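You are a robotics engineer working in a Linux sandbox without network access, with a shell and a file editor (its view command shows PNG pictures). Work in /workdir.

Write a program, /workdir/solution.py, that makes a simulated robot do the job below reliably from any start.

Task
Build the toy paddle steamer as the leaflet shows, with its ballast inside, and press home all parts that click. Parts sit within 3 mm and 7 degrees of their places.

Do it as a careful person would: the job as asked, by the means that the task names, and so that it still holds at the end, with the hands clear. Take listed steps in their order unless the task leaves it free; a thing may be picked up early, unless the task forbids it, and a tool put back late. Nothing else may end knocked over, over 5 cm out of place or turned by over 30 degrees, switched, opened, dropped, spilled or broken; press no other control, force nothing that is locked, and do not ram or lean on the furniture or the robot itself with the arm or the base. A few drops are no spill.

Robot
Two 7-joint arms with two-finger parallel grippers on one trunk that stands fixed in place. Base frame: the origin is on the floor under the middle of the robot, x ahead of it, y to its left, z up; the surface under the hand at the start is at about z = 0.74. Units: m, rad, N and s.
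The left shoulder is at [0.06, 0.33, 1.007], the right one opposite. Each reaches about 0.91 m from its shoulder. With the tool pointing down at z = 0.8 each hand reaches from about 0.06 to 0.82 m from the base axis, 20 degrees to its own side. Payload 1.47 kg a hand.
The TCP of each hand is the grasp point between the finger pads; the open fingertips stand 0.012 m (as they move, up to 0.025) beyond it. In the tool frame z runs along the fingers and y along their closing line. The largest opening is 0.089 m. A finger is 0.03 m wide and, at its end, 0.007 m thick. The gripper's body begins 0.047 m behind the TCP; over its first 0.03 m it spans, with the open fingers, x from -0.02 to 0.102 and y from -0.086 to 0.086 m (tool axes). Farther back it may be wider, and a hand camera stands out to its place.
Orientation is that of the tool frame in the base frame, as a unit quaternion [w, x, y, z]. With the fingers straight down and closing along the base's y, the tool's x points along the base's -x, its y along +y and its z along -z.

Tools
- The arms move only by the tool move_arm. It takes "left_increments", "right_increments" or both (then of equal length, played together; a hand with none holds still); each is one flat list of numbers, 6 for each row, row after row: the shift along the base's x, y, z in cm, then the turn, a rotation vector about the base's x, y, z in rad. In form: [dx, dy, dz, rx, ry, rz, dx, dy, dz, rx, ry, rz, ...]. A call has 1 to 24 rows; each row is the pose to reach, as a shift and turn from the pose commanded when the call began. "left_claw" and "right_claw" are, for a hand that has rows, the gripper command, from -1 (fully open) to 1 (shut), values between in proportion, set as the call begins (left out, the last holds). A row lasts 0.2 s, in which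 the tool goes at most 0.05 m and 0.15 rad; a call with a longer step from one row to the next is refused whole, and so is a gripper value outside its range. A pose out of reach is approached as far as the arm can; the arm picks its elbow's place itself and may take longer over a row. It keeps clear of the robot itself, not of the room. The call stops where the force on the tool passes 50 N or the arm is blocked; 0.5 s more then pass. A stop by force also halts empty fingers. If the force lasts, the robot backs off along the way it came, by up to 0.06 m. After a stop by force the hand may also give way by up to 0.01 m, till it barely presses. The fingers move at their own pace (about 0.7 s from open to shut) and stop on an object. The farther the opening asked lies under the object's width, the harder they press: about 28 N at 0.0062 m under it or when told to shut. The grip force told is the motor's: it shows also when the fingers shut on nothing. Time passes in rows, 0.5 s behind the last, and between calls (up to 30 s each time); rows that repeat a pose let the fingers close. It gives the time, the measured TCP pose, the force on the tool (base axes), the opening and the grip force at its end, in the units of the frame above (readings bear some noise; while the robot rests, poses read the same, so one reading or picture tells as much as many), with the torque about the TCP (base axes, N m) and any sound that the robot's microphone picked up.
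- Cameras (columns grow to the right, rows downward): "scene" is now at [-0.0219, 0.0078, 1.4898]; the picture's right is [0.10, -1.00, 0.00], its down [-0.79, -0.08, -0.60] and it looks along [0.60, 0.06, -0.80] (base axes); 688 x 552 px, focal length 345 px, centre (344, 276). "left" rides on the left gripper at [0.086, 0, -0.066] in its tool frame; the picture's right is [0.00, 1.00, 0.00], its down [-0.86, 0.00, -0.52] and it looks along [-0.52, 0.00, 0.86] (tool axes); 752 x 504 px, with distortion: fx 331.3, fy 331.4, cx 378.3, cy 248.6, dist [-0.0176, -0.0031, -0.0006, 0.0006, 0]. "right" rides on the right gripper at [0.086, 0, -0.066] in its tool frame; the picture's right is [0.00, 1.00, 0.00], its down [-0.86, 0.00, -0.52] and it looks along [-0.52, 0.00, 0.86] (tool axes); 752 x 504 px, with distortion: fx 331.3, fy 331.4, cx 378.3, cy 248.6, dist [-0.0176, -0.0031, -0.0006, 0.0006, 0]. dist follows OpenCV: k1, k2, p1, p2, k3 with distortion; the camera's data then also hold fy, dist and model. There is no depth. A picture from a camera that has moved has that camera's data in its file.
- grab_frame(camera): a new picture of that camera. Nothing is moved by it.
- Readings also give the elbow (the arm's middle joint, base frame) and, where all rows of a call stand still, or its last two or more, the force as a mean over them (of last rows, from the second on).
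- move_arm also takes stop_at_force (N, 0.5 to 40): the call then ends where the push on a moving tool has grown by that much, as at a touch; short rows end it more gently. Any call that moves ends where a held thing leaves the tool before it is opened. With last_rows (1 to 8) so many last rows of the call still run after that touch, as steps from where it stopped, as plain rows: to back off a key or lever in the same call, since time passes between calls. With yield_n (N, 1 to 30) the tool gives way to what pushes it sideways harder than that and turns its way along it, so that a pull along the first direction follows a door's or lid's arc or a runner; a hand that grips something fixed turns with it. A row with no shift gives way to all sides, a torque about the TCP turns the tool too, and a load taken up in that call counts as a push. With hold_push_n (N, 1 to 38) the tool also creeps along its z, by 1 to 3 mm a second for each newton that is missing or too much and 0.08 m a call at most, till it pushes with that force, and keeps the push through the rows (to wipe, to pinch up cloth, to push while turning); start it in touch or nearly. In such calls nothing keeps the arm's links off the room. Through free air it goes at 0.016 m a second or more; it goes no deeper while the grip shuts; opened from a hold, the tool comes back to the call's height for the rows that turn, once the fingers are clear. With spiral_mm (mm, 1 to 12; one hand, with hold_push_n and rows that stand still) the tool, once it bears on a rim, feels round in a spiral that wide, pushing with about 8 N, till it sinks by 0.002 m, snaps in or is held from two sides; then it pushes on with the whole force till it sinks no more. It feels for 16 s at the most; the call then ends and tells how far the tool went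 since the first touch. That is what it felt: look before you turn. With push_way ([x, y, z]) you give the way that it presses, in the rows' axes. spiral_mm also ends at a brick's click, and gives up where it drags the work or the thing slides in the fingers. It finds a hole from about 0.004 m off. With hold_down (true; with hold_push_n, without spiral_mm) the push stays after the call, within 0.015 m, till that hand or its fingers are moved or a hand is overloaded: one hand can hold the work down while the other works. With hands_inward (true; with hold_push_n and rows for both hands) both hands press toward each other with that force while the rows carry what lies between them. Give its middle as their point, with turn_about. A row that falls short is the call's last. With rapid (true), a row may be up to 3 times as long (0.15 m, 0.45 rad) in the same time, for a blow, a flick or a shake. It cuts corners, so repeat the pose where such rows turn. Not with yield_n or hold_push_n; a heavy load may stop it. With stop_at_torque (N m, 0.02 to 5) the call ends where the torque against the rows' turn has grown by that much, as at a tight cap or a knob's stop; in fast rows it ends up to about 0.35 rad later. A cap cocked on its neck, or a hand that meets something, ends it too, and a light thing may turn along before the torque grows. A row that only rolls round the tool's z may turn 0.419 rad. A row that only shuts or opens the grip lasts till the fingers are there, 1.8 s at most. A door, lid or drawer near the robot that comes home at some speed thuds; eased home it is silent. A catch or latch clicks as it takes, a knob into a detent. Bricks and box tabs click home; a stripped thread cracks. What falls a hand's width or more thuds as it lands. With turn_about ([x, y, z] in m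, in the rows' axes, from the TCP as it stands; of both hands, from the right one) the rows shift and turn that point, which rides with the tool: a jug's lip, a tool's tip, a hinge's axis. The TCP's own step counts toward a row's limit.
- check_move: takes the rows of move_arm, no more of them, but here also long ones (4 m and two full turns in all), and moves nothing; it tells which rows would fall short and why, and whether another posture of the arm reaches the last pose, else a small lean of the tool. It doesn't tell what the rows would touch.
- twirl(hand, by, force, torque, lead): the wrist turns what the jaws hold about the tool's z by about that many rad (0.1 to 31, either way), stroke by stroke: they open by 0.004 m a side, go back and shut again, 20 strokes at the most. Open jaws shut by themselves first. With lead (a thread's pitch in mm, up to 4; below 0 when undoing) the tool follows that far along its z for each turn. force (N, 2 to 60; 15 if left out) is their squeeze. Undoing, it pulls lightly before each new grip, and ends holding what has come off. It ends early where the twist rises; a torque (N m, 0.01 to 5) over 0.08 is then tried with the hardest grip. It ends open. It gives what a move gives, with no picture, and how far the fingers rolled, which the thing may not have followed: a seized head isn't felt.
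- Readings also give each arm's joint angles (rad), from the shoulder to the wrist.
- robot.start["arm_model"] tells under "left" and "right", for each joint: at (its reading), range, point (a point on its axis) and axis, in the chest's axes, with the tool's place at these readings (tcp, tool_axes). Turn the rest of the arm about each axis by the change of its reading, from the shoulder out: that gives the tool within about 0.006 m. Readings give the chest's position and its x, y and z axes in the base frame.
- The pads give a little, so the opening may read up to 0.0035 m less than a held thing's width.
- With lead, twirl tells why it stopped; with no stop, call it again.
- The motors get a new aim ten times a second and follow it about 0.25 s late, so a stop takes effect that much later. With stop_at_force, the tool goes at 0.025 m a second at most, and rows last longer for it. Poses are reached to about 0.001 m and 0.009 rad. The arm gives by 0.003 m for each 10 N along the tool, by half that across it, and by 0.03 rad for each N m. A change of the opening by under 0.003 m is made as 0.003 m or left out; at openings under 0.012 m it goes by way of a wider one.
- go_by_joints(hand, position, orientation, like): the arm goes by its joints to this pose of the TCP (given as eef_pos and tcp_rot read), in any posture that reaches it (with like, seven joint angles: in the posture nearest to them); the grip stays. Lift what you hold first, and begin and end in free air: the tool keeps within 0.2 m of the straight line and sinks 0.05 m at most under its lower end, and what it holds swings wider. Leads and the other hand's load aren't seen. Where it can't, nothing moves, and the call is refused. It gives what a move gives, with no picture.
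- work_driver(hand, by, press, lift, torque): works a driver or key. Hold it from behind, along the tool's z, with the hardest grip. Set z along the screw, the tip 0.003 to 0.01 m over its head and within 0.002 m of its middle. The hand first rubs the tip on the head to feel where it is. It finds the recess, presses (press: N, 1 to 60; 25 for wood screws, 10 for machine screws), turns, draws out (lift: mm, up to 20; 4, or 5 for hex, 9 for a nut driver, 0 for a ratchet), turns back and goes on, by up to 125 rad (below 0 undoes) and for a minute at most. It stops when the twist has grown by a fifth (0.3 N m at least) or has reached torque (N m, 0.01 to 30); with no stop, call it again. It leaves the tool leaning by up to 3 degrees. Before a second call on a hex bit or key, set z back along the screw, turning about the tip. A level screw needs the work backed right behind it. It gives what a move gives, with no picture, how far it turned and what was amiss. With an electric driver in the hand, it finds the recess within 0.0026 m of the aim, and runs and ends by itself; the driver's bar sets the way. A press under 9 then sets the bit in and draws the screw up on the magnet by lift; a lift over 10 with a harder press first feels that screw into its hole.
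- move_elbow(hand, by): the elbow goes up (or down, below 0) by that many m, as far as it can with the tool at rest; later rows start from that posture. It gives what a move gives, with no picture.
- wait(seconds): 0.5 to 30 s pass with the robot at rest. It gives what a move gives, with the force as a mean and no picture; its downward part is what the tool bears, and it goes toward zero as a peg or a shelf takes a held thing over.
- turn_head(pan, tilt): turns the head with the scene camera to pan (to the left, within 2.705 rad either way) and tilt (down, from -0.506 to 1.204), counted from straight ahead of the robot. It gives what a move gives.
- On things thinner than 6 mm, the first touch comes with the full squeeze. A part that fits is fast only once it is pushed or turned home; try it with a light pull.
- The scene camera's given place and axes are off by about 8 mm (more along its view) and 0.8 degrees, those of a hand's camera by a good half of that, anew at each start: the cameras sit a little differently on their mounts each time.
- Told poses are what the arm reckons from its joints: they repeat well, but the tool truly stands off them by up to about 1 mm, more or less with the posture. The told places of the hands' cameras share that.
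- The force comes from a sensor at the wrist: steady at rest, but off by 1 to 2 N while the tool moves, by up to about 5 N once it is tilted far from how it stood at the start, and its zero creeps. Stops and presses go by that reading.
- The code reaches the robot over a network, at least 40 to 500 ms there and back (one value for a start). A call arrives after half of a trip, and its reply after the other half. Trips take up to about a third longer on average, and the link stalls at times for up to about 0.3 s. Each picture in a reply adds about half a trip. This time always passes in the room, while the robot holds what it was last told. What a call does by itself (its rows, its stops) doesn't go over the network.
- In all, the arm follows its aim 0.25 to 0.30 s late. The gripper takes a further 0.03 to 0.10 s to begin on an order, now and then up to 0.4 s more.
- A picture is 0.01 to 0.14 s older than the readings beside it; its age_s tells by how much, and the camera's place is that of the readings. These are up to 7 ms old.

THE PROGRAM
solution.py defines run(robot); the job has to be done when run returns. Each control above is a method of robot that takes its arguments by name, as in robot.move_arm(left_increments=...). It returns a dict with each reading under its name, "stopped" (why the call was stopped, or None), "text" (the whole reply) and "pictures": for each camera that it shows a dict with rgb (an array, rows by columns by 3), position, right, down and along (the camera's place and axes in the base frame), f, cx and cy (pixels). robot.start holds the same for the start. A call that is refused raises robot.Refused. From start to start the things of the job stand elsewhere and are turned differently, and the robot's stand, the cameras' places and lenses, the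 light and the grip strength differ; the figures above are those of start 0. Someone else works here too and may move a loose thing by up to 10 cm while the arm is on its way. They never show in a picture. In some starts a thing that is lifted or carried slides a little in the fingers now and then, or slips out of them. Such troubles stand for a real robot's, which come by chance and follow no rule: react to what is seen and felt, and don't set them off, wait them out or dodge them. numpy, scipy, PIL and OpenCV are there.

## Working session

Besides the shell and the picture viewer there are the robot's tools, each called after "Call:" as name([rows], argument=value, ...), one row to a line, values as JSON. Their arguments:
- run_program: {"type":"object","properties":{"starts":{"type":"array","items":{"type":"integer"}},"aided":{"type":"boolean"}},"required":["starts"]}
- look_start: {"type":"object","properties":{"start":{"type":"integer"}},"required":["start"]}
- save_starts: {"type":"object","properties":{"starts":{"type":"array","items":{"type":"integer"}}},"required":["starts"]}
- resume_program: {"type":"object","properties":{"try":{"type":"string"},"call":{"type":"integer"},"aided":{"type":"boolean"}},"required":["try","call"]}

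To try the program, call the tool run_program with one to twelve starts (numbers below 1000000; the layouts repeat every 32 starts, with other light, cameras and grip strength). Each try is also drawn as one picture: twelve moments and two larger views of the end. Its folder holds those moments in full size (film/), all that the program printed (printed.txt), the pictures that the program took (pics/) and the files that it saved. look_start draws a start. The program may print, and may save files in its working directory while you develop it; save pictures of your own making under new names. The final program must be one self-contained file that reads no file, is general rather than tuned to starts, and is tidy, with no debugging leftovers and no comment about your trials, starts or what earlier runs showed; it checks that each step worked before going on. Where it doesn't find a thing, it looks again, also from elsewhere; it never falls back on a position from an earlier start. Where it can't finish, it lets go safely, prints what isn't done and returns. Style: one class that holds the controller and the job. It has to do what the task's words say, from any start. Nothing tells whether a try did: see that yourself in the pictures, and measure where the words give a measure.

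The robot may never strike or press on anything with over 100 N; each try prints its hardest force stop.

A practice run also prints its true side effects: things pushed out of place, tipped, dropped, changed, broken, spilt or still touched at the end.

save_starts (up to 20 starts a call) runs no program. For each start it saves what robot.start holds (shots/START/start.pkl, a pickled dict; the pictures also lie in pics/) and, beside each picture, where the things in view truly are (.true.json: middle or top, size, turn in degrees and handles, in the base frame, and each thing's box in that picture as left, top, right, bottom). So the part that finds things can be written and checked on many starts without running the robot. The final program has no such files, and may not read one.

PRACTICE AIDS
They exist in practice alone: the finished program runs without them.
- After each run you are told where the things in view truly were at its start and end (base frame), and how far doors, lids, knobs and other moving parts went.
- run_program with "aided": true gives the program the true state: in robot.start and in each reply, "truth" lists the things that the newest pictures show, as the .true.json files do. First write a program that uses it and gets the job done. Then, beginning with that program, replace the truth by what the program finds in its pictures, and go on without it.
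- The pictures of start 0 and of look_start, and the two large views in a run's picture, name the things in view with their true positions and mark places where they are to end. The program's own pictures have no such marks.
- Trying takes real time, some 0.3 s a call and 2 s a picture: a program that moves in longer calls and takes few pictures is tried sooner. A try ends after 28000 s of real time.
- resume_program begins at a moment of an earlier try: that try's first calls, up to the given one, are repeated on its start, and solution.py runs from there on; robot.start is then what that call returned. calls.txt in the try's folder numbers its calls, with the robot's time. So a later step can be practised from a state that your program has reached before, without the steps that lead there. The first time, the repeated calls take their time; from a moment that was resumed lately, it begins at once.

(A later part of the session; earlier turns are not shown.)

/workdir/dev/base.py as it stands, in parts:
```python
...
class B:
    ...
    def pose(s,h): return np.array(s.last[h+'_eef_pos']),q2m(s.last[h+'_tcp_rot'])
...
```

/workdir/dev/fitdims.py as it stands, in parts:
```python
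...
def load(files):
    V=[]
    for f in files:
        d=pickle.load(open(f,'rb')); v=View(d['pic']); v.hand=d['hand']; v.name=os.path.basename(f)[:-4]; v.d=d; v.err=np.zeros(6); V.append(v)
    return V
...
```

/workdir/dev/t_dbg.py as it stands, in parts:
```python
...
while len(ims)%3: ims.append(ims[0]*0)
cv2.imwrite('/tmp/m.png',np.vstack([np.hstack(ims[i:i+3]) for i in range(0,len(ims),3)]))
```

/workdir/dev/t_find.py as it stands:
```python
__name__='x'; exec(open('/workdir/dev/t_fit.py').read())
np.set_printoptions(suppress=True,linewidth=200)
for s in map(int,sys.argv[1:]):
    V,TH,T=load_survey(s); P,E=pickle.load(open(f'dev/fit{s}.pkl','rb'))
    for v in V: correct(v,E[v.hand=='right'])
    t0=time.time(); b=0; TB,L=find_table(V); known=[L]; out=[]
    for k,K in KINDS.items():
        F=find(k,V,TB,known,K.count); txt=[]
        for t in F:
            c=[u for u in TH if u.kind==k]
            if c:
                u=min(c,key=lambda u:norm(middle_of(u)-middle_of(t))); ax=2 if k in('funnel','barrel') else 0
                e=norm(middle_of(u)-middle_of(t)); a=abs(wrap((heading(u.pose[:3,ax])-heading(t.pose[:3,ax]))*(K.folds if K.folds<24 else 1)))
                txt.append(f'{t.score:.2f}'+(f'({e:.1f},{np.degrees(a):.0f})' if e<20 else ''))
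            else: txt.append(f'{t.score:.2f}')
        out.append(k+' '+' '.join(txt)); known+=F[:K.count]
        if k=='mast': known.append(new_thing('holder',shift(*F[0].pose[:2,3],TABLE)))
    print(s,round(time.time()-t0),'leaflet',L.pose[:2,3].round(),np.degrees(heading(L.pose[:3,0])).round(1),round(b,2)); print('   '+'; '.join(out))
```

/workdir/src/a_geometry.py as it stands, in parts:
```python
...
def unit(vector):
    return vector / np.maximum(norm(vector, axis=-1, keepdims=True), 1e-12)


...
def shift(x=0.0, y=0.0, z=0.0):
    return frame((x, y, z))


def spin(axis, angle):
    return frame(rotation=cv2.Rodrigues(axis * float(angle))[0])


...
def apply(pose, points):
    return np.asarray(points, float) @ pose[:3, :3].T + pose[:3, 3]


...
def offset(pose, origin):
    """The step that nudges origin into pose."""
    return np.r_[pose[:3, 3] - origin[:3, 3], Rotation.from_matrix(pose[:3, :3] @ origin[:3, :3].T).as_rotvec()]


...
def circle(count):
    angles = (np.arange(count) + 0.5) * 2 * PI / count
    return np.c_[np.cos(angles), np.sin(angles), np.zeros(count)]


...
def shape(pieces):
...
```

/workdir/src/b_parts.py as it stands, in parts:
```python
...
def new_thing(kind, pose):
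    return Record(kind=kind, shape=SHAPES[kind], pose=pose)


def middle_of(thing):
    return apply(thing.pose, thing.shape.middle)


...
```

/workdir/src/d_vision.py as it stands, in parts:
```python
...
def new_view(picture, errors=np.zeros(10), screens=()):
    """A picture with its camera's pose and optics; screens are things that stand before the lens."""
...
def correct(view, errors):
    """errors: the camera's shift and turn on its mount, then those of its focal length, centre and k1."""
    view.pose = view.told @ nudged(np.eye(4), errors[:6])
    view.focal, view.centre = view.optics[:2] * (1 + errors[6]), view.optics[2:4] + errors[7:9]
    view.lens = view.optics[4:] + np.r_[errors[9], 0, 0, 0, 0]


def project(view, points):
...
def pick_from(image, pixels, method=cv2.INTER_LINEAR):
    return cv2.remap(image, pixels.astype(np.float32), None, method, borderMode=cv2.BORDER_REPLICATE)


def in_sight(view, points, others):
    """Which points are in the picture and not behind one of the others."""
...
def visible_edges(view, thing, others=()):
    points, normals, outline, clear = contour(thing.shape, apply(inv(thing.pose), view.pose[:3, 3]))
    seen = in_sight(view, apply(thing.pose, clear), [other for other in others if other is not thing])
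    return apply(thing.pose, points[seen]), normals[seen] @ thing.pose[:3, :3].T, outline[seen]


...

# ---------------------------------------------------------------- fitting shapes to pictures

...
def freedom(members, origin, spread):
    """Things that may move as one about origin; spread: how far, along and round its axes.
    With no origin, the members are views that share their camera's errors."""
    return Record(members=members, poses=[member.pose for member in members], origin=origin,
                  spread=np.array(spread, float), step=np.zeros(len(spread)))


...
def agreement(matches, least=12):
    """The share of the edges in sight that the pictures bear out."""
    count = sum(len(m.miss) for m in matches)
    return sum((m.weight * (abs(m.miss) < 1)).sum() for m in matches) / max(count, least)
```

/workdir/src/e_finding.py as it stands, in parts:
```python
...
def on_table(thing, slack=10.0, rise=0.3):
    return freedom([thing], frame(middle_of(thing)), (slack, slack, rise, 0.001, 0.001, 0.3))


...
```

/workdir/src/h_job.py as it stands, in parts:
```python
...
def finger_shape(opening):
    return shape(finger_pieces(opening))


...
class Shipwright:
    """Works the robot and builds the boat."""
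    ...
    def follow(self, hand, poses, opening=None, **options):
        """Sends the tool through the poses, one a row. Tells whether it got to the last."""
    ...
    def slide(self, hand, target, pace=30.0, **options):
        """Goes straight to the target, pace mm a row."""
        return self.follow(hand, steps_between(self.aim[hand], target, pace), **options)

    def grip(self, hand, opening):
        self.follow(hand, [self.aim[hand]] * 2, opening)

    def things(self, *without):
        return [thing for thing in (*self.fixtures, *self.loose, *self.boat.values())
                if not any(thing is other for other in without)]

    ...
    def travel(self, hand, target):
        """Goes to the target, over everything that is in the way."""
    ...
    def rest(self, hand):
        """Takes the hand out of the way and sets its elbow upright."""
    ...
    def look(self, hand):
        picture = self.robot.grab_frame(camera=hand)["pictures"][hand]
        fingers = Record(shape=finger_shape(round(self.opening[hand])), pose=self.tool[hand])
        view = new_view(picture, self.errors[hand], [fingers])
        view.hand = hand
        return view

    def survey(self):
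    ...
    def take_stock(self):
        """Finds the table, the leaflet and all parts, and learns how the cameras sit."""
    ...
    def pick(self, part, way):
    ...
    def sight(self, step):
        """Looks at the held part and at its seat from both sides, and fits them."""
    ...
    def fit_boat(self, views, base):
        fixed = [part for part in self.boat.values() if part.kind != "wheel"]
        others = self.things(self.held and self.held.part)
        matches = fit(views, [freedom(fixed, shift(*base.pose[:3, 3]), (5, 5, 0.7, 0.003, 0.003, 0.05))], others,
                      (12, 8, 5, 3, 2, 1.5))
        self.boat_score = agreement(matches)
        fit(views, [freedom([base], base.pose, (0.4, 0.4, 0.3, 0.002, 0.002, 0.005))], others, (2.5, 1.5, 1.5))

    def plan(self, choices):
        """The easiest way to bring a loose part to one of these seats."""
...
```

```bash
cd /workdir
cat > dev/log.py <<'EOF'


# ---- development harness
import pickle, time, traceback
np.set_printoptions(suppress=True, linewidth=220, precision=2)
LOG = open("log.txt", "w", buffering=1)
def log(*a): print(*a, file=LOG)
def draw(v, things, f=2):
    im = cv2.resize(np.clip(v.image, 0, 255).astype(np.uint8)[:, :, ::-1], None, fx=f, fy=f, interpolation=cv2.INTER_CUBIC)
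    for t in things:
        if len(t.shape.core) == 0: continue
        X, _, _ = visible_edges(Record(**{**vars(v), "screens": [s for s in v.screens if s is not t]}), t, things)
        for u in (project(v, X) + .5) * f - .5 if len(X) else []:
            cv2.circle(im, (int(u[0] * 16), int(u[1] * 16)), 12, (255, 0, 0) if t.kind in ("cabin", "deck", "mast", "ballast", "wheel", "lamp") else (255, 255, 255), -1, cv2.LINE_AA, 4)
    return im[::-1, ::-1]
COUNT = [0]
def dump(name, v, things):
    COUNT[0] += 1
    name = f"v{COUNT[0]:03d}_{name.replace(' ', '_')}"
    cv2.imwrite(name + ".jpg", draw(v, things))
    pickle.dump(dict(picture=v.picture, errors=v.errors, tool=v.screens[0].pose, opening=v.opening, hand=v.hand, things=[(t.kind, t.pose) for t in things]), open(name + ".pkl", "wb"))
    return name
class Spy:
    def __init__(s, robot): s.r, s.n, s.start, s.Refused = robot, 0, robot.start, robot.Refused
    def __getattr__(s, name):
        def call(**a):
            s.n += 1
            r = getattr(s.r, name)(**a)
            if name == "grab_frame": s.picture = r["pictures"][a["camera"]]; s.truth = r.get("truth")
            sound = {k: v for k, v in r.items() if "sound" in k or "hear" in k}
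            if r.get("stopped") or sound or "short" in r["text"]: log(f"      [{s.n}] {name}", (r.get("stopped") or r["text"].split("\n")[0])[:150], sound or "")
            return r
        return call
_look = Shipwright.look
def look(self, hand):
    v = _look(self, hand); v.picture, v.errors, v.opening = self.robot.picture, self.errors[hand], self.opening[hand]
    return v
Shipwright.look = look
EOF
cat > dev/mk.sh <<'EOF'
#!/bin/bash
cd /workdir
if [ -z "$1" ]; then cat src/*.py > solution.py; else cat src/*.py dev/log.py dev/$1.py > solution.py; fi
python -m py_compile solution.py
EOF
chmod +x dev/mk.sh
cat > dev/ex5.py <<'EOF'
def hole_ratio(t, views):
    out = []
    for z, up in ((0, -1), (22, 1)):
        tot, w = 0.75 * 0.01, 0.01
        for v in views:
            c = apply(t.pose, (0, 0, z)); way = v.pose[:3, 3] - c; cs = up * t.pose[:3, 2] @ unit(way)
            if cs > 0.3 and in_sight(v, c[None], ())[0]:
                a, b = (pick_from(v.image, project(v, apply(t.pose, circle(12) * r + z * EZ))[None]).mean() for r in (1.5, 6))
                k = (cs * 300 / norm(way)) ** 2; tot += k * a / b; w += k
        out.append(tot / w)
    return out
def run(robot):
    S = Shipwright(Spy(robot)); t0 = time.time()
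    try:
        views = S.take_stock()
        log("errors", {h: (e * (1, 1, 1, 1e3, 1e3, 1e3, 1e3, 1, 1, 1e3)).round(1).tolist() for h, e in S.errors.items()})
        log([(t.kind, middle_of(t).round(1).tolist(), round(float(getattr(t, "score", 0)), 2)) for t in S.things()])
        for v in views: dump("survey", v, S.things())
        for t in S.loose:
            if t.kind == "barrel":
                r = hole_ratio(t, views); log("hole", r)
                if r[0] > r[1]: t.pose = t.pose @ shift(z=22) @ spin(EY, PI)
        for ch in STEPS:
            ch = list(ch)
            while ch:
                w = S.plan(ch)
                if not w: log("NO PLAN", ch[0].name); break
                st, p, h = w.step, w.part, w.hand; ch = [c for c in ch if c is not st]
                log(f"== {st.name} {h} cost {w.cost:.1f} call {S.robot.n} clock {S.reply['clock']} real {time.time()-t0:.0f}")
                P0 = p.pose
                S.pick(p, w)
                log("  refit", offset(p.pose, P0) * (1, 1, 1, 57, 57, 57), round(p.score, 2), "opening", S.opening[h], w.grip.width, S.reply[h + "_gripper_force"])
                base = S.boat[st.base]; S.held.on_base = inv(base.pose) @ w.goal; B0 = base.pose
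                V = S.sight(st)
                log("  held", offset(S.held.in_tool, S.held.taken) * (1, 1, 1, 57, 57, 57), round(S.held.score, 2), "boat", offset(base.pose, B0) * (1, 1, 1, 57, 57, 57), round(S.boat_score, 2), np.array(S.reply[h + "_joint angles"]))
                for v in V: dump(st.name, v, S.things(p) + [v.screens[-1]])
                target = base.pose @ S.held.on_base @ inv(S.held.in_tool)
                S.travel(h, shift(z=st.overlap + 4) @ target)
                def state(n): log(f"  {n}", offset(S.tool[h], target) * (1, 1, 1, 57, 57, 57), np.array(S.reply[h + "_force"]), np.array(S.reply[h + "_ft_torque"]), round(S.opening[h], 1))
                state("hover")
                S.slide(h, shift(z=-4) @ target, 1.5, stop_at_force=4); state("touch4")
                if S.tool[h][2, 3] - target[2, 3] > st.overlap - 1.5:
                    v = S.look(h); dump("rim", v, S.things(p) + [new_thing(p.kind, S.tool[h] @ S.held.in_tool)])
                    S.follow(h, [S.aim[h]] * 2, hold_push_n=12, spiral_mm=4, push_way=[0, 0, -1]); log(S.reply["text"][:400]); state("spiral"); S.aim[h] = S.tool[h]
                for F in (10, 20, 30):
                    S.slide(h, shift(z=-18) @ S.aim[h], 1, stop_at_force=F); state(f"push{F}")
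                    if st.kind in ("ring", "ballast"): break
                if st.name == "main deck": log(S.reply["text"])
                v = S.look(h); dump("pushed", v, S.things(p) + [new_thing(p.kind, S.tool[h] @ S.held.in_tool)])
                S.grip(h, w.grip.width + 5); state("open")
                S.held = None; S.loose = [t for t in S.loose if t is not p]
                p.pose = base.pose @ st.seat; S.boat[st.name] = p
                S.slide(h, shift(z=45) @ S.aim[h], 10)
                v = S.look(h); S.fit_boat([v], base); p.pose = P0 = base.pose @ st.seat
                m = fit([v], [freedom([p], p.pose, (.5, .5, 2, .02, .5 if p.kind == "wheel" else .02, .02))], S.things(), (8, 5, 3, 2, 1.5))
                log("  seated", offset(p.pose, P0) * (1, 1, 1, 57, 57, 57), round(agreement(m), 2)); dump("seated", v, S.things())
                if p.kind != "wheel": p.pose = P0
        for h in SIDES: S.rest(h)
    except Exception:
        log(traceback.format_exc())
    log("end", S.robot.n, S.reply["clock"], time.time() - t0)
EOF
dev/mk.sh ex5
```

```text
(no output)
```

Call:
run_program(starts=[1], aided=true)

```text
start 1: the program ran to its end; ended at 254 s after 116 calls; force stops 0; side effects: none; picture: runs/007_start1/film.png
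truly, at the start (base frame, m): toy hull middle [0.528, 0.067, 0.76], turned -97.0 degrees; ballast block middle [0.666, -0.008, 0.748], turned 82.0 degrees; paddle wheel middle [0.388, 0.227, 0.762], turned -96.0 degrees; funnel band middle [0.517, -0.323, 0.747], turned 19.0 degrees; funnel band middle [0.618, -0.081, 0.747], turned -174.0 degrees; toy mast middle [0.661, -0.324, 0.781], turned -58.0 degrees; life ring middle [0.439, -0.131, 0.744], turned -85.0 degrees; main deck middle [0.701, 0.355, 0.753], turned 18.0 degrees; long cabin middle [0.49, 0.35, 0.755], turned -138.0 degrees; sun deck middle [0.462, 0.47, 0.752], turned -23.0 degrees; wheelhouse middle [0.62, 0.238, 0.753], turned 89.0 degrees; wheelhouse roof middle [0.63, -0.139, 0.747], turned 108.0 degrees; toy funnel middle [0.405, 0.065, 0.75], turned -3.0 degrees; toy barrel middle [0.55, -0.14, 0.749], turned 102.0 degrees; toy funnel middle [0.443, -0.339, 0.75], turned -143.0 degrees; toy barrel middle [0.445, -0.061, 0.749], turned 95.0 degrees
truly, at the end (base frame, m): toy hull middle [0.53, 0.069, 0.76], turned -99.0 degrees; paddle wheel middle [0.549, 0.184, 0.77], turned -99.0 degrees; funnel band middle [0.517, -0.323, 0.747], turned 19.0 degrees; funnel band middle [0.618, -0.081, 0.747], turned -174.0 degrees; toy mast middle [0.661, -0.324, 0.781], turned -58.0 degrees; life ring middle [0.439, -0.131, 0.744], turned -85.0 degrees; main deck middle [0.526, 0.046, 0.782], turned -99.0 degrees; long cabin middle [0.533, 0.091, 0.794], turned 81.0 degrees; sun deck middle [0.462, 0.47, 0.752], turned -23.0 degrees; wheelhouse middle [0.62, 0.238, 0.753], turned 89.0 degrees; wheelhouse roof middle [0.63, -0.139, 0.747], turned 108.0 degrees; toy funnel middle [0.405, 0.065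, 0.75], turned -3.0 degrees; toy barrel middle [0.55, -0.14, 0.749], turned 102.0 degrees; toy funnel middle [0.443, -0.339, 0.75], turned -143.0 degrees; toy barrel middle [0.445, -0.061, 0.749], turned 95.0 degrees; mast lamp middle [0.383, -0.062, 0.749], turned 70.0 degrees
```

```bash
cd /workdir && cat runs/007_start1/log.txt; ls runs/007_start1 | tr '\n' ' '
```

```text
errors {'left': [-3.3, -3.0, 2.0, -7.4, -2.7, -0.2, 6.0, 0.2, -1.1, 0.6], 'right': [-5.2, -1.4, -4.9, 1.6, -11.1, 7.1, -3.2, -1.6, -0.9, 1.3]}
[('leaflet', [893.0, 40.4, 868.0], 0.0), ('holder', [660.2, -324.7, 748.8], 0.0), ('deck', [701.8, 355.5, 752.5], 0.72), ('sun deck', [462.5, 470.5, 750.8], 0.71), ('cabin', [490.8, 350.2, 754.4], 0.9), ('wheelhouse', [621.2, 238.9, 752.6], 0.72), ('roof', [630.4, -139.3, 746.2], 0.63), ('ring', [439.2, -131.0, 744.0], 0.55), ('funnel', [404.7, 65.3, 749.5], 0.52), ('ballast', [666.9, -7.9, 747.3], 0.53), ('band', [618.4, -81.0, 746.2], 0.66), ('band', [516.5, -322.9, 745.4], 0.56), ('barrel', [445.3, -60.6, 748.1], 0.7), ('barrel', [550.2, -139.8, 747.7], 0.61), ('wheel', [388.2, 227.2, 761.3], 0.56), ('lamp', [382.7, -61.5, 747.5], 0.76), ('mast', [660.2, -324.7, 781.0], 0.58), ('hull', [528.5, 67.6, 759.2], 0.92)]
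hole [np.float64(0.972399906160663), np.float64(0.38762243885735836)]
hole [np.float64(0.9811468091000892), np.float64(0.40709715418164993)]
== ballast right cost 2.5 call 32 clock 65.3 real 72
  refit [-0.61 -0.86 -0.23 -0.    0.    0.15] 0.64 opening 50.0 50 27.8
  held [-0.52  0.12  0.48  0.12  1.51 -0.17] 0.68 boat [-1.36 -0.67 -1.    0.07 -0.05 -0.12] 0.86 [ 0.5   0.79  0.32  1.45 -0.28  0.94  1.01]
  hover [-0.58  0.04 11.32  0.12  0.07  0.14] [ 0.5  0.2 -1.4] [-0.03  0.07  0.  ] 50.0
      [47] move_arm stopped in row 10 (right hand): the force on the tool changed by as much as was asked; the commanded pose now lies on the row's line, as far along as  
  touch4 [ 0.32  0.14  1.52 -0.01 -0.15  0.14] [0.3 0.  0.1] [-0.03  0.04  0.01] 50.0
      [48] move_arm stopped in row 9 (right hand): the force on the tool changed by as much as was asked; the commanded pose now lies on the row's line, as far along as t 
  push10 [ 0.02  0.44  1.42 -0.14 -0.37  0.02] [ 0.2 -0.1  0.2] [-0.04  0.01  0.01] 50.0
  open [ 0.32 -0.26  1.32 -0.33  0.1   0.03] [0.1 0.  0. ] [0.   0.03 0.  ] 55.3
  seated [-0.31  0.12  0.01  0.2  -0.81  0.04] 0.95
== paddle wheel left cost 1.1 call 52 clock 127.0 real 114
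  refit [-0.04 -0.72  0.11  0.01  0.   -0.66] 0.9 opening 27.3 27.6 27.9
  held [ 0.21 -0.42 -2.67  0.99 -0.84 -0.69] 0.36 boat [ 1.63  0.32  1.62  0.03  0.02 -0.04] 0.85 [ 0.02  0.55  0.22  1.68 -0.08  1.27  0.15]
  hover [ 0.51 -0.69 17.68 -0.09 -0.16 -0.22] [ 0.1  0.  -0.6] [ 0.01  0.03 -0.01] 27.3
      [66] move_arm stopped in row 15 (left hand): the force on the tool changed by as much as was asked; the commanded pose now lies on the row's line, as far along as t 
  touch4 [ 0.21  0.31  0.68 -0.06 -0.05 -0.11] [-0.3 -0.2  0.1] [ 0.04  0.   -0.01] 27.3
      [67] move_arm stopped in row 14 (left hand): the force on the tool changed by as much as was asked; the commanded pose now lies on the row's line, as far along as t 
  push10 [ 1.81  2.31 -3.62  0.17 -0.29 -0.04] [-1.2 -0.6  3.3] [ 0.    0.05 -0.01] 27.3
      [68] move_arm stopped in row 14 (left hand): the force on the tool changed by as much as was asked; the commanded pose now lies on the row's line, as far along as t 
  push20 [ 4.01  2.11 -3.52  0.17 -0.29 -0.04] [ 0.2 -1.   2.9] [ 0.02  0.15 -0.02] 27.3
      [69] move_arm stopped in row 19 (left hand): the force on the tool changed by as much as was asked; the commanded pose now lies on the row's line, as far along as t 
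  push30 [ 5.31  2.61 -4.22  0.1  -0.51 -0.37] [-2.7  0.1  3.6] [ 0.03  0.12 -0.06] 27.3
  open [ 5.51  1.41 -2.82 -0.07 -0.5  -0.69] [-1.2 -1.   3.2] [ 0.02  0.02 -0.04] 32.5
  seated [ 0.91  0.39 -0.7  -1.85  0.3   0.09] 0.92
== main deck left cost 2.4 call 73 clock 169.9 real 151
  refit [ 0.65 -0.22  0.63 -0.02  0.08 -0.15] 0.89 opening 39.9 40 27.5
  held [-0.34  0.53  0.29 -0.16 -0.08  0.13] 0.59 boat [-0.55 -0.42  0.84 -0.25 -0.01  0.11] 0.94 [ 0.08  0.62  0.49  1.69 -0.35  0.93 -1.01]
  hover [-0.31  0.69  8.5   0.02  0.26  0.08] [ 0.4 -0.2 -0.9] [0.02 0.06 0.  ] 39.9
      [87] move_arm stopped in row 8 (left hand): the force on the tool changed by as much as was asked; the commanded pose now lies on the row's line, as far along as th 
  touch4 [-0.01  0.29  2.1   0.17  0.09  0.08] [ 0.1 -0.4  0.4] [0.1  0.02 0.01] 39.9
      [88] move_arm stopped in row 8 (left hand): the force on the tool changed by as much as was asked; the commanded pose now lies on the row's line, as far along as th 
  push10 [0.19 0.09 2.   0.17 0.09 0.08] [-0.3 -0.1  0.5] [0.14 0.01 0.01] 39.9
      [89] move_arm stopped in row 13 (left hand): the force on the tool changed by as much as was asked; the commanded pose now lies on the row's line, as far along as t {'heard': 'snap'}
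  push20 [ 0.49 -0.11  0.8   0.33  0.08  0.08] [ 0.1 -0.2  0. ] [0.16 0.05 0.01] 39.9
      [90] move_arm stopped in row 17 (left hand): the force on the tool changed by as much as was asked; the commanded pose now lies on the row's line, as far along as t 
  push30 [0.79 0.19 0.8  0.17 0.09 0.08] [ 0.6 -0.8 -0.1] [0.11 0.01 0.02] 39.9
clock: 206.6
left_eef_pos: [0.5283, 0.0624, 0.8035]
left_tcp_rot: [-0.001, -0.653, 0.757, 0.0]
left_force: [0.6, -0.8, -0.1]
left_ft_torque: [0.11, 0.01, 0.02]
left_opening: 0.0399
left_gripper_force: 27.9
left_joint angles: [0.051, 0.504, 0.508, 1.937, -0.337, 0.785, -0.97]
left_elbow: [0.2399, 0.2952, 1.241]
right_eef_pos: [0.4796, -0.4703, 1.0298]
right_tcp_rot: [-0.001, 0.987, -0.16, -0.002]
right_force: [0.1, 0.0, -0.3]
right_ft_torque: [0.0, 0.01, 0.0]
right_opening: 0.0553
right_gripper_force: 0.1
right_joint angles: [-0.23, -0.119, -0.087, 1.99, -0.01, 1.276, 0.007]
right_elbow: [0.0759, -0.3381, 1.3038]
left joints allow a turn about the tool's z of: [2.443, -4.887]
chest position: [-0.0001, -0.0003, 1.007]
chest axes: [[1.0, 0.0, 0.0], [0.0, 1.0, 0.0], [0.0, 0.0, 1.0]]
head pan, tilt: [0.131, 0.96]
stopped in row 17 (left hand): the force on the tool changed by as much as was asked; the commanded pose now lies on the row's line, as far along as the tool got
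  open [0.49 0.69 0.5  0.17 0.09 0.08] [ 0.3 -0.4 -0.7] [0.06 0.05 0.  ] 44.8
  seated [ 0.44 -0.08  0.27  0.22 -0.2   0.19] 0.84
== long cabin left cost 1.8 call 94 clock 209.9 real 191
  refit [ 0.88  0.6   0.44 -0.02  0.01 -0.12] 0.96 opening 46.9 47.2 27.7
  held [-1.    0.47  0.05 -0.15 -0.05  0.08] 0.79 boat [ 0.29 -0.3  -0.53 -0.03  0.04  0.16] 0.7 [ 0.13  0.65  0.56  1.62 -0.69  1.22 -0.77]
  hover [-0.64  0.19 15.88  0.21  0.19 -0.09] [ 0.2 -0.1 -0.5] [0.03 0.02 0.01] 46.9
      [109] move_arm stopped in row 12 (left hand): the force on the tool changed by as much as was asked; the commanded pose now lies on the row's line, as far along as t 
  touch4 [ 0.16 -0.11  1.88  0.21  0.19 -0.09] [ 0.2 -0.1  0.2] [0.   0.03 0.01] 46.9
      [110] move_arm stopped in row 7 (left hand): the force on the tool changed by as much as was asked; the commanded pose now lies on the row's line, as far along as th 
  push10 [ 0.26 -0.51  1.78  0.11 -0.04 -0.13] [-0.1  0.1  0.6] [0.03 0.04 0.01] 46.9
      [111] move_arm stopped in row 13 (left hand): the force on the tool changed by as much as was asked; the commanded pose now lies on the row's line, as far along as t 
  push20 [ 0.56 -0.51  1.68  0.11 -0.07  0.02] [-0.4  0.2  1.2] [0.01 0.01 0.  ] 46.9
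      [112] move_arm stopped in row 18 (left hand): the force on the tool changed by as much as was asked; the commanded pose now lies on the row's line, as far along as t {'heard': 'snap'}
  push30 [ 0.16 -0.71  0.48  0.27 -0.05 -0.13] [-0.6  0.2  1.4] [ 0.15 -0.02  0.  ] 46.9
  open [-0.34  0.09 -0.02 -0.15 -0.12 -0.07] [ 0.3 -0.2 -0.2] [0.03 0.04 0.02] 52.2
  seated [-0.05 -0.35  0.26  0.07 -0.08  0.03] 0.99
NO PLAN sun deck
Traceback (most recent call last):
  File "solution.py", line 1261, in run
    w = S.plan(ch)
  File "solution.py", line 1187, in plan
    goals = seat_poses(step.kind, self.boat[step.base].pose @ step.seat)
                                  ~~~~~~~~~^^^^^^^^^^^
KeyError: 'sun deck'

end 116 253.4 230.28316378593445
calls.txt film film.png log.txt pics printed.txt solution.py v001_survey.jpg v001_survey.pkl v002_survey.jpg v002_survey.pkl v003_survey.jpg v003_survey.pkl v004_survey.jpg v004_survey.pkl v005_survey.jpg v005_survey.pkl v006_survey.jpg v006_survey.pkl v007_survey.jpg v007_survey.pkl v008_survey.jpg v008_survey.pkl v009_survey.jpg v009_survey.pkl v010_survey.jpg v010_survey.pkl v011_survey.jpg v011_survey.pkl v012_survey.jpg v012_survey.pkl v013_ballast.jpg v013_ballast.pkl v014_ballast.jpg v014_ballast.pkl v015_pushed.jpg v015_pushed.pkl v016_seated.jpg v016_seated.pkl v017_paddle_wheel.jpg v017_paddle_wheel.pkl v018_paddle_wheel.jpg v018_paddle_wheel.pkl v019_pushed.jpg v019_pushed.pkl v020_seated.jpg v020_seated.pkl v021_main_deck.jpg v021_main_deck.pkl v022_main_deck.jpg v022_main_deck.pkl v023_pushed.jpg v023_pushed.pkl v024_seated.jpg v024_seated.pkl v025_long_cabin.jpg v025_long_cabin.pkl v026_long_cabin.jpg v026_long_cabin.pkl v027_pushed.jpg v027_pushed.pkl v028_seated.jpg v028_seated.pkl 
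```

```bash
cd /workdir && cat > dev/m.py <<'EOF'
import sys,cv2,numpy as np,os
# m.py cols scale x0,y0,x1,y1 files -> /tmp/m.png
cols,sc,box=int(sys.argv[1]),float(sys.argv[2]),[int(x) for x in sys.argv[3].split(',')]
ims=[]
for f in sys.argv[4:]:
    im=cv2.imread(f)[box[1]:box[3],box[0]:box[2]]
    im=cv2.resize(im,None,fx=sc,fy=sc,interpolation=cv2.INTER_CUBIC if sc>=1 else cv2.INTER_AREA)
    cv2.putText(im,os.path.basename(f)[:-4],(4,14),0,0.5,(0,255,255),1); ims.append(im)
while len(ims)%cols: ims.append(ims[0]*0)
cv2.imwrite('/tmp/m.png',np.vstack([np.hstack(ims[i:i+cols]) for i in range(0,len(ims),cols)]))
EOF
cd runs/007_start1 && python ../../dev/m.py 2 0.8 250,0,1250,700 v013*.jpg v017*.jpg v021*.jpg v025*.jpg
```

```text
(no output)
```

View /tmp/m.png

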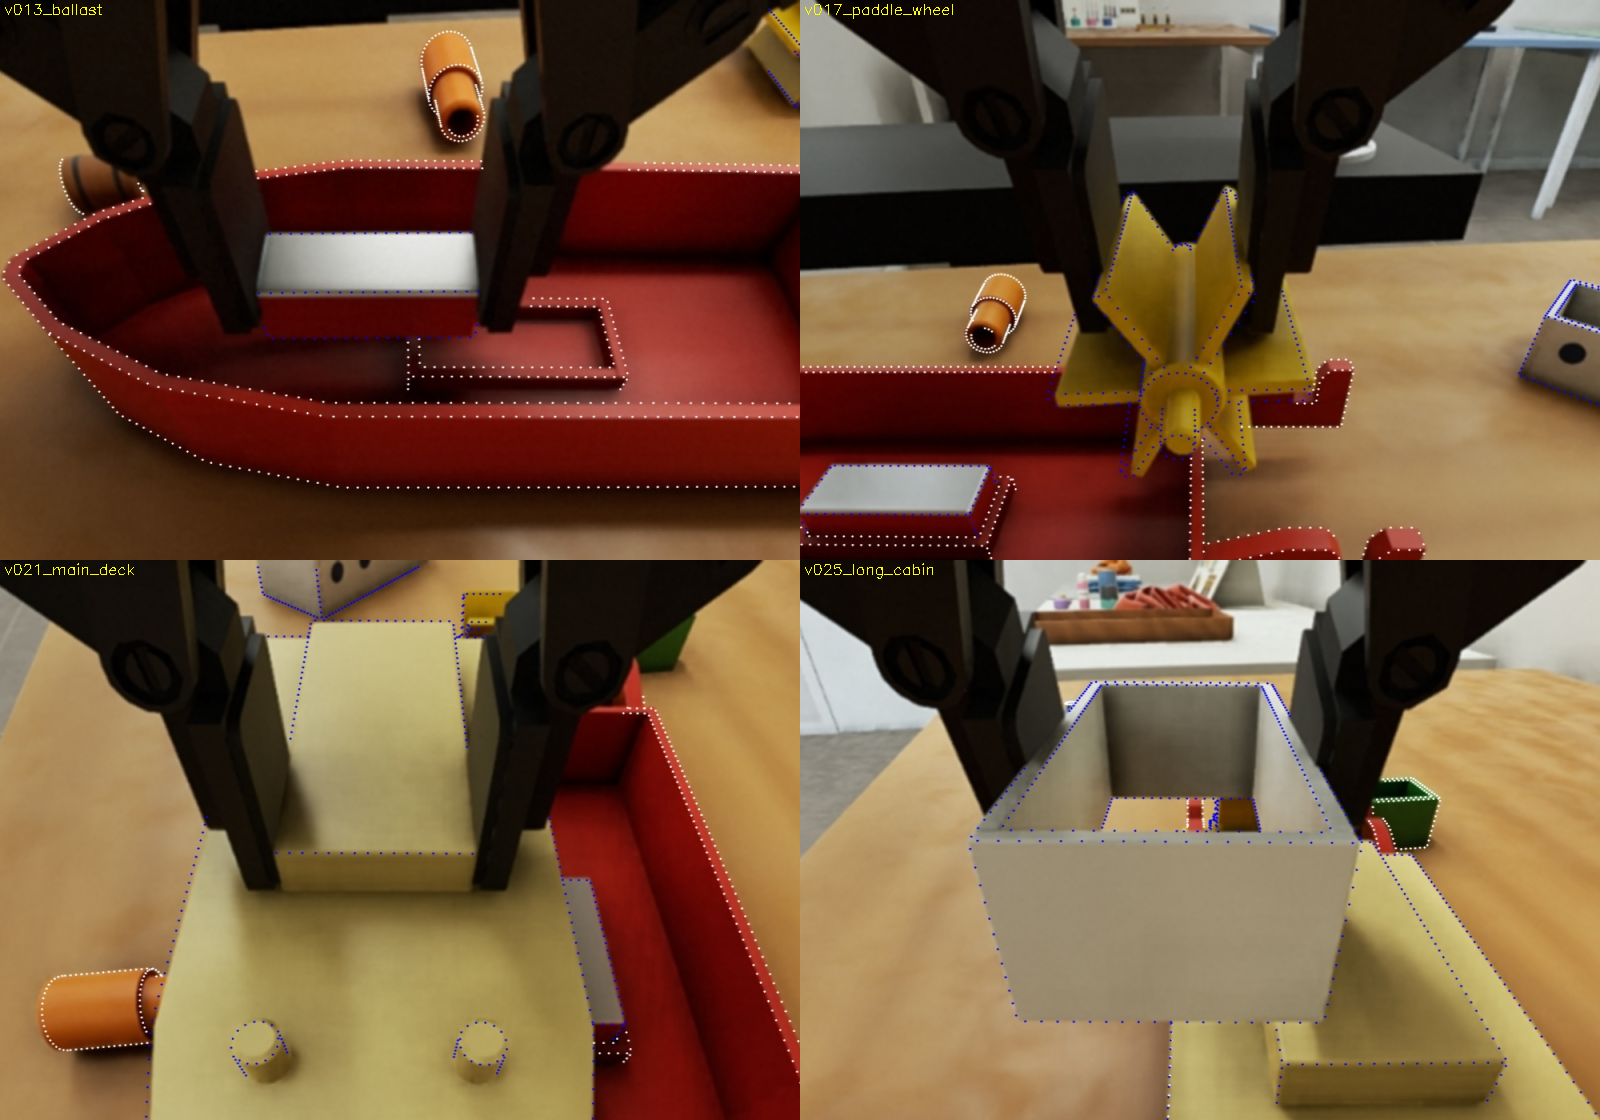

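```bash
cd /workdir && cat >> dev/lib.py <<'EOF'
np.set_printoptions(suppress=True,linewidth=220,precision=2)
def load_dump(f,errors=None):
    d=pickle.load(open(f,'rb'))
    v=new_view(d['picture'],d['errors'] if errors is None else errors[d['hand']],[Record(shape=finger_shape(round(d['opening'])),pose=d['tool'])])
    v.hand,v.tool,v.name=d['hand'],d['tool'],os.path.basename(f)[:-4]; v.things=[new_thing(k,p) for k,p in d['things']]
    return v
def show(e): return (e*(1,1,1,1e3,1e3,1e3,1e3,1,1,1e3)).round(1)
EOF
cat > dev/t_cal.py <<'EOF'
exec(open('/workdir/dev/lib.py').read())
V=[load_dump(f) for f in sorted(glob.glob(sys.argv[1]+'/v*survey.pkl'))]
TH=[t for t in V[0].things if t.kind not in('leaflet','holder')]
M=[freedom([v for v in V if v.hand==h],None,CAMERA_SPREAD) for h in SIDES]
for it in range(6):
    ms=fit(V,[on_table(t,rise=0.03) for t in TH],TH,(6,4,4,2.5,2.5,1.5,1.5) if it else (16,12,9,6,4,2.5,1.5),M)
    print(show(M[0].step),show(M[1].step),np.round([agreement([m for m in ms if m.view is v]) for v in V],2))
    for t in TH: t.pose[2,3]+=(744 if t.kind=='mast' else 740)-apply(t.pose,t.shape.corners)[:,2].min()
print([(t.kind,middle_of(t).round(1).tolist()) for t in TH])
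for v in V:
    m=freedom([v],None,(1,1,1,.003,.003,.003,1e-6,1e-4,1e-4,1e-6)); base=M[v.hand=='right'].step
    v.told=v.pose.copy(); v.optics=np.r_[v.focal,v.centre,v.lens]; correct(v,np.zeros(10))
    ms=fit([v],[freedom([t],t.pose,[1e-3]*3+[1e-6]*3) for t in TH],TH,(4,2.5,1.5,1.5),[m])
    print(v.name,v.hand,show(m.step)[:6],v.pose[:3,:3]@m.step[:3],round(agreement(ms),2),len(ms))
EOF
python dev/t_cal.py runs/007_start1
```

```text
[ -2.4  -2.9   1.2 -10.   -2.5  -0.3   9.8   1.4  -0.1   0.3] [ -1.8  -2.8 -14.6 -23.1   4.2   4.2  30.7   7.4   6.1   7.3] [0.83 0.9  0.79 0.86 0.79 0.78 0.31 0.49 0.42 0.56 0.52 0.76]
[-3.2 -2.8  2.1 -8.5 -3.  -0.4  4.9  0.3 -0.9 -0.3] [ -3.   -1.3 -10.5 -13.7  -4.2   5.6  14.2   3.2   4.    4.7] [0.84 0.91 0.78 0.85 0.78 0.8  0.42 0.55 0.62 0.62 0.56 0.78]
[-3.2 -2.8  1.9 -8.3 -2.9 -0.4  5.1  0.3 -1.  -0.1] [ -4.7  -0.4  -5.4  -4.1 -10.5   6.5  -2.8  -0.8   1.7   2. ] [0.84 0.9  0.82 0.86 0.8  0.8  0.72 0.71 0.77 0.7  0.65 0.79]
[-3.2 -2.7  1.7 -8.5 -2.9 -0.5  5.8  0.2 -1.   0.1] [-5.1 -0.4 -4.4  1.  -9.7  6.8 -6.8 -1.  -0.1  0.5] [0.84 0.9  0.82 0.85 0.8  0.8  0.76 0.73 0.77 0.72 0.69 0.79]
[-3.2 -2.8  1.7 -8.4 -2.9 -0.5  5.8  0.2 -1.   0.1] [-5.  -0.6 -4.2  2.6 -9.1  6.9 -7.6 -0.7 -0.8  0.1] [0.84 0.9  0.81 0.85 0.8  0.79 0.76 0.73 0.77 0.72 0.73 0.8 ]
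[-3.2 -2.8  1.7 -8.4 -2.9 -0.5  5.8  0.2 -1.   0.1] [-5.  -0.6 -4.1  3.  -9.   6.9 -8.2 -0.6 -0.9  0. ] [0.84 0.9  0.81 0.85 0.8  0.79 0.77 0.74 0.77 0.73 0.74 0.8 ]
[('deck', [701.6, 355.5, 753.2]), ('sun deck', [462.5, 470.3, 752.2]), ('cabin', [490.7, 350.2, 755.0]), ('wheelhouse', [620.9, 239.0, 753.0]), ('roof', [629.8, -139.2, 747.5]), ('ring', [439.0, -131.1, 744.0]), ('funnel', [404.6, 65.3, 750.2]), ('ballast', [666.6, -7.9, 748.0]), ('band', [618.1, -81.1, 747.0]), ('band', [516.6, -322.9, 747.0]), ('barrel', [445.2, -60.7, 748.7]), ('barrel', [550.0, -139.7, 748.7]), ('wheel', [388.1, 227.1, 762.3]), ('lamp', [383.1, -61.5, 749.3]), ('mast', [659.9, -325.1, 781.0]), ('hull', [528.4, 67.6, 760.1])]
v001_survey left [-0.2 -0.   0.2 -0.4  0.4 -0. ] [-0.09  0.14 -0.21] 0.84 7
v002_survey left [-0.  -0.2  0.2 -0.5  0.2  0.2] [ 0.18  0.05 -0.21] 0.9 5
v003_survey left [ 0.2  0.7 -0.4  2.4  0.6  1. ] [-0.8   0.05  0.38] 0.85 8
v004_survey left [-0.5  0.4  0.5  0.1  0.7  0.7] [-0.62 -0.32 -0.32] 0.88 13
v005_survey left [ 0.5  0.4 -0.1  1.3 -1.1  0.4] [-0.58 -0.27  0.27] 0.81 11
v006_survey left [-0.5 -0.5 -0.1  0.2  1.4  0.6] [ 0.21 -0.63 -0.  ] 0.84 11
v007_survey right [-0.5  0.4 -0.   1.5  0.7 -1.4] [-0.22  0.54  0.22] 0.8 9
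v008_survey right [-0.1 -0.2 -0.3 -0.4  0.4 -0.5] [0.25 0.03 0.34] 0.74 6
v009_survey right [-0.2 -0.4 -0.5 -0.3  1.1  0.7] [0.25 0.24 0.51] 0.79 7
v010_survey right [-1.2  0.3  0.   0.   2.  -0.1] [0.9  0.71 0.43] 0.77 14
v011_survey right [-0.5 -0.3 -0.5  0.1  1.1 -0. ] [0.1 0.7 0.3] 0.8 12
v012_survey right [ 0.3  0.  -0.5 -0.2  0.3  0.1] [0.04 0.28 0.48] 0.86 10
```

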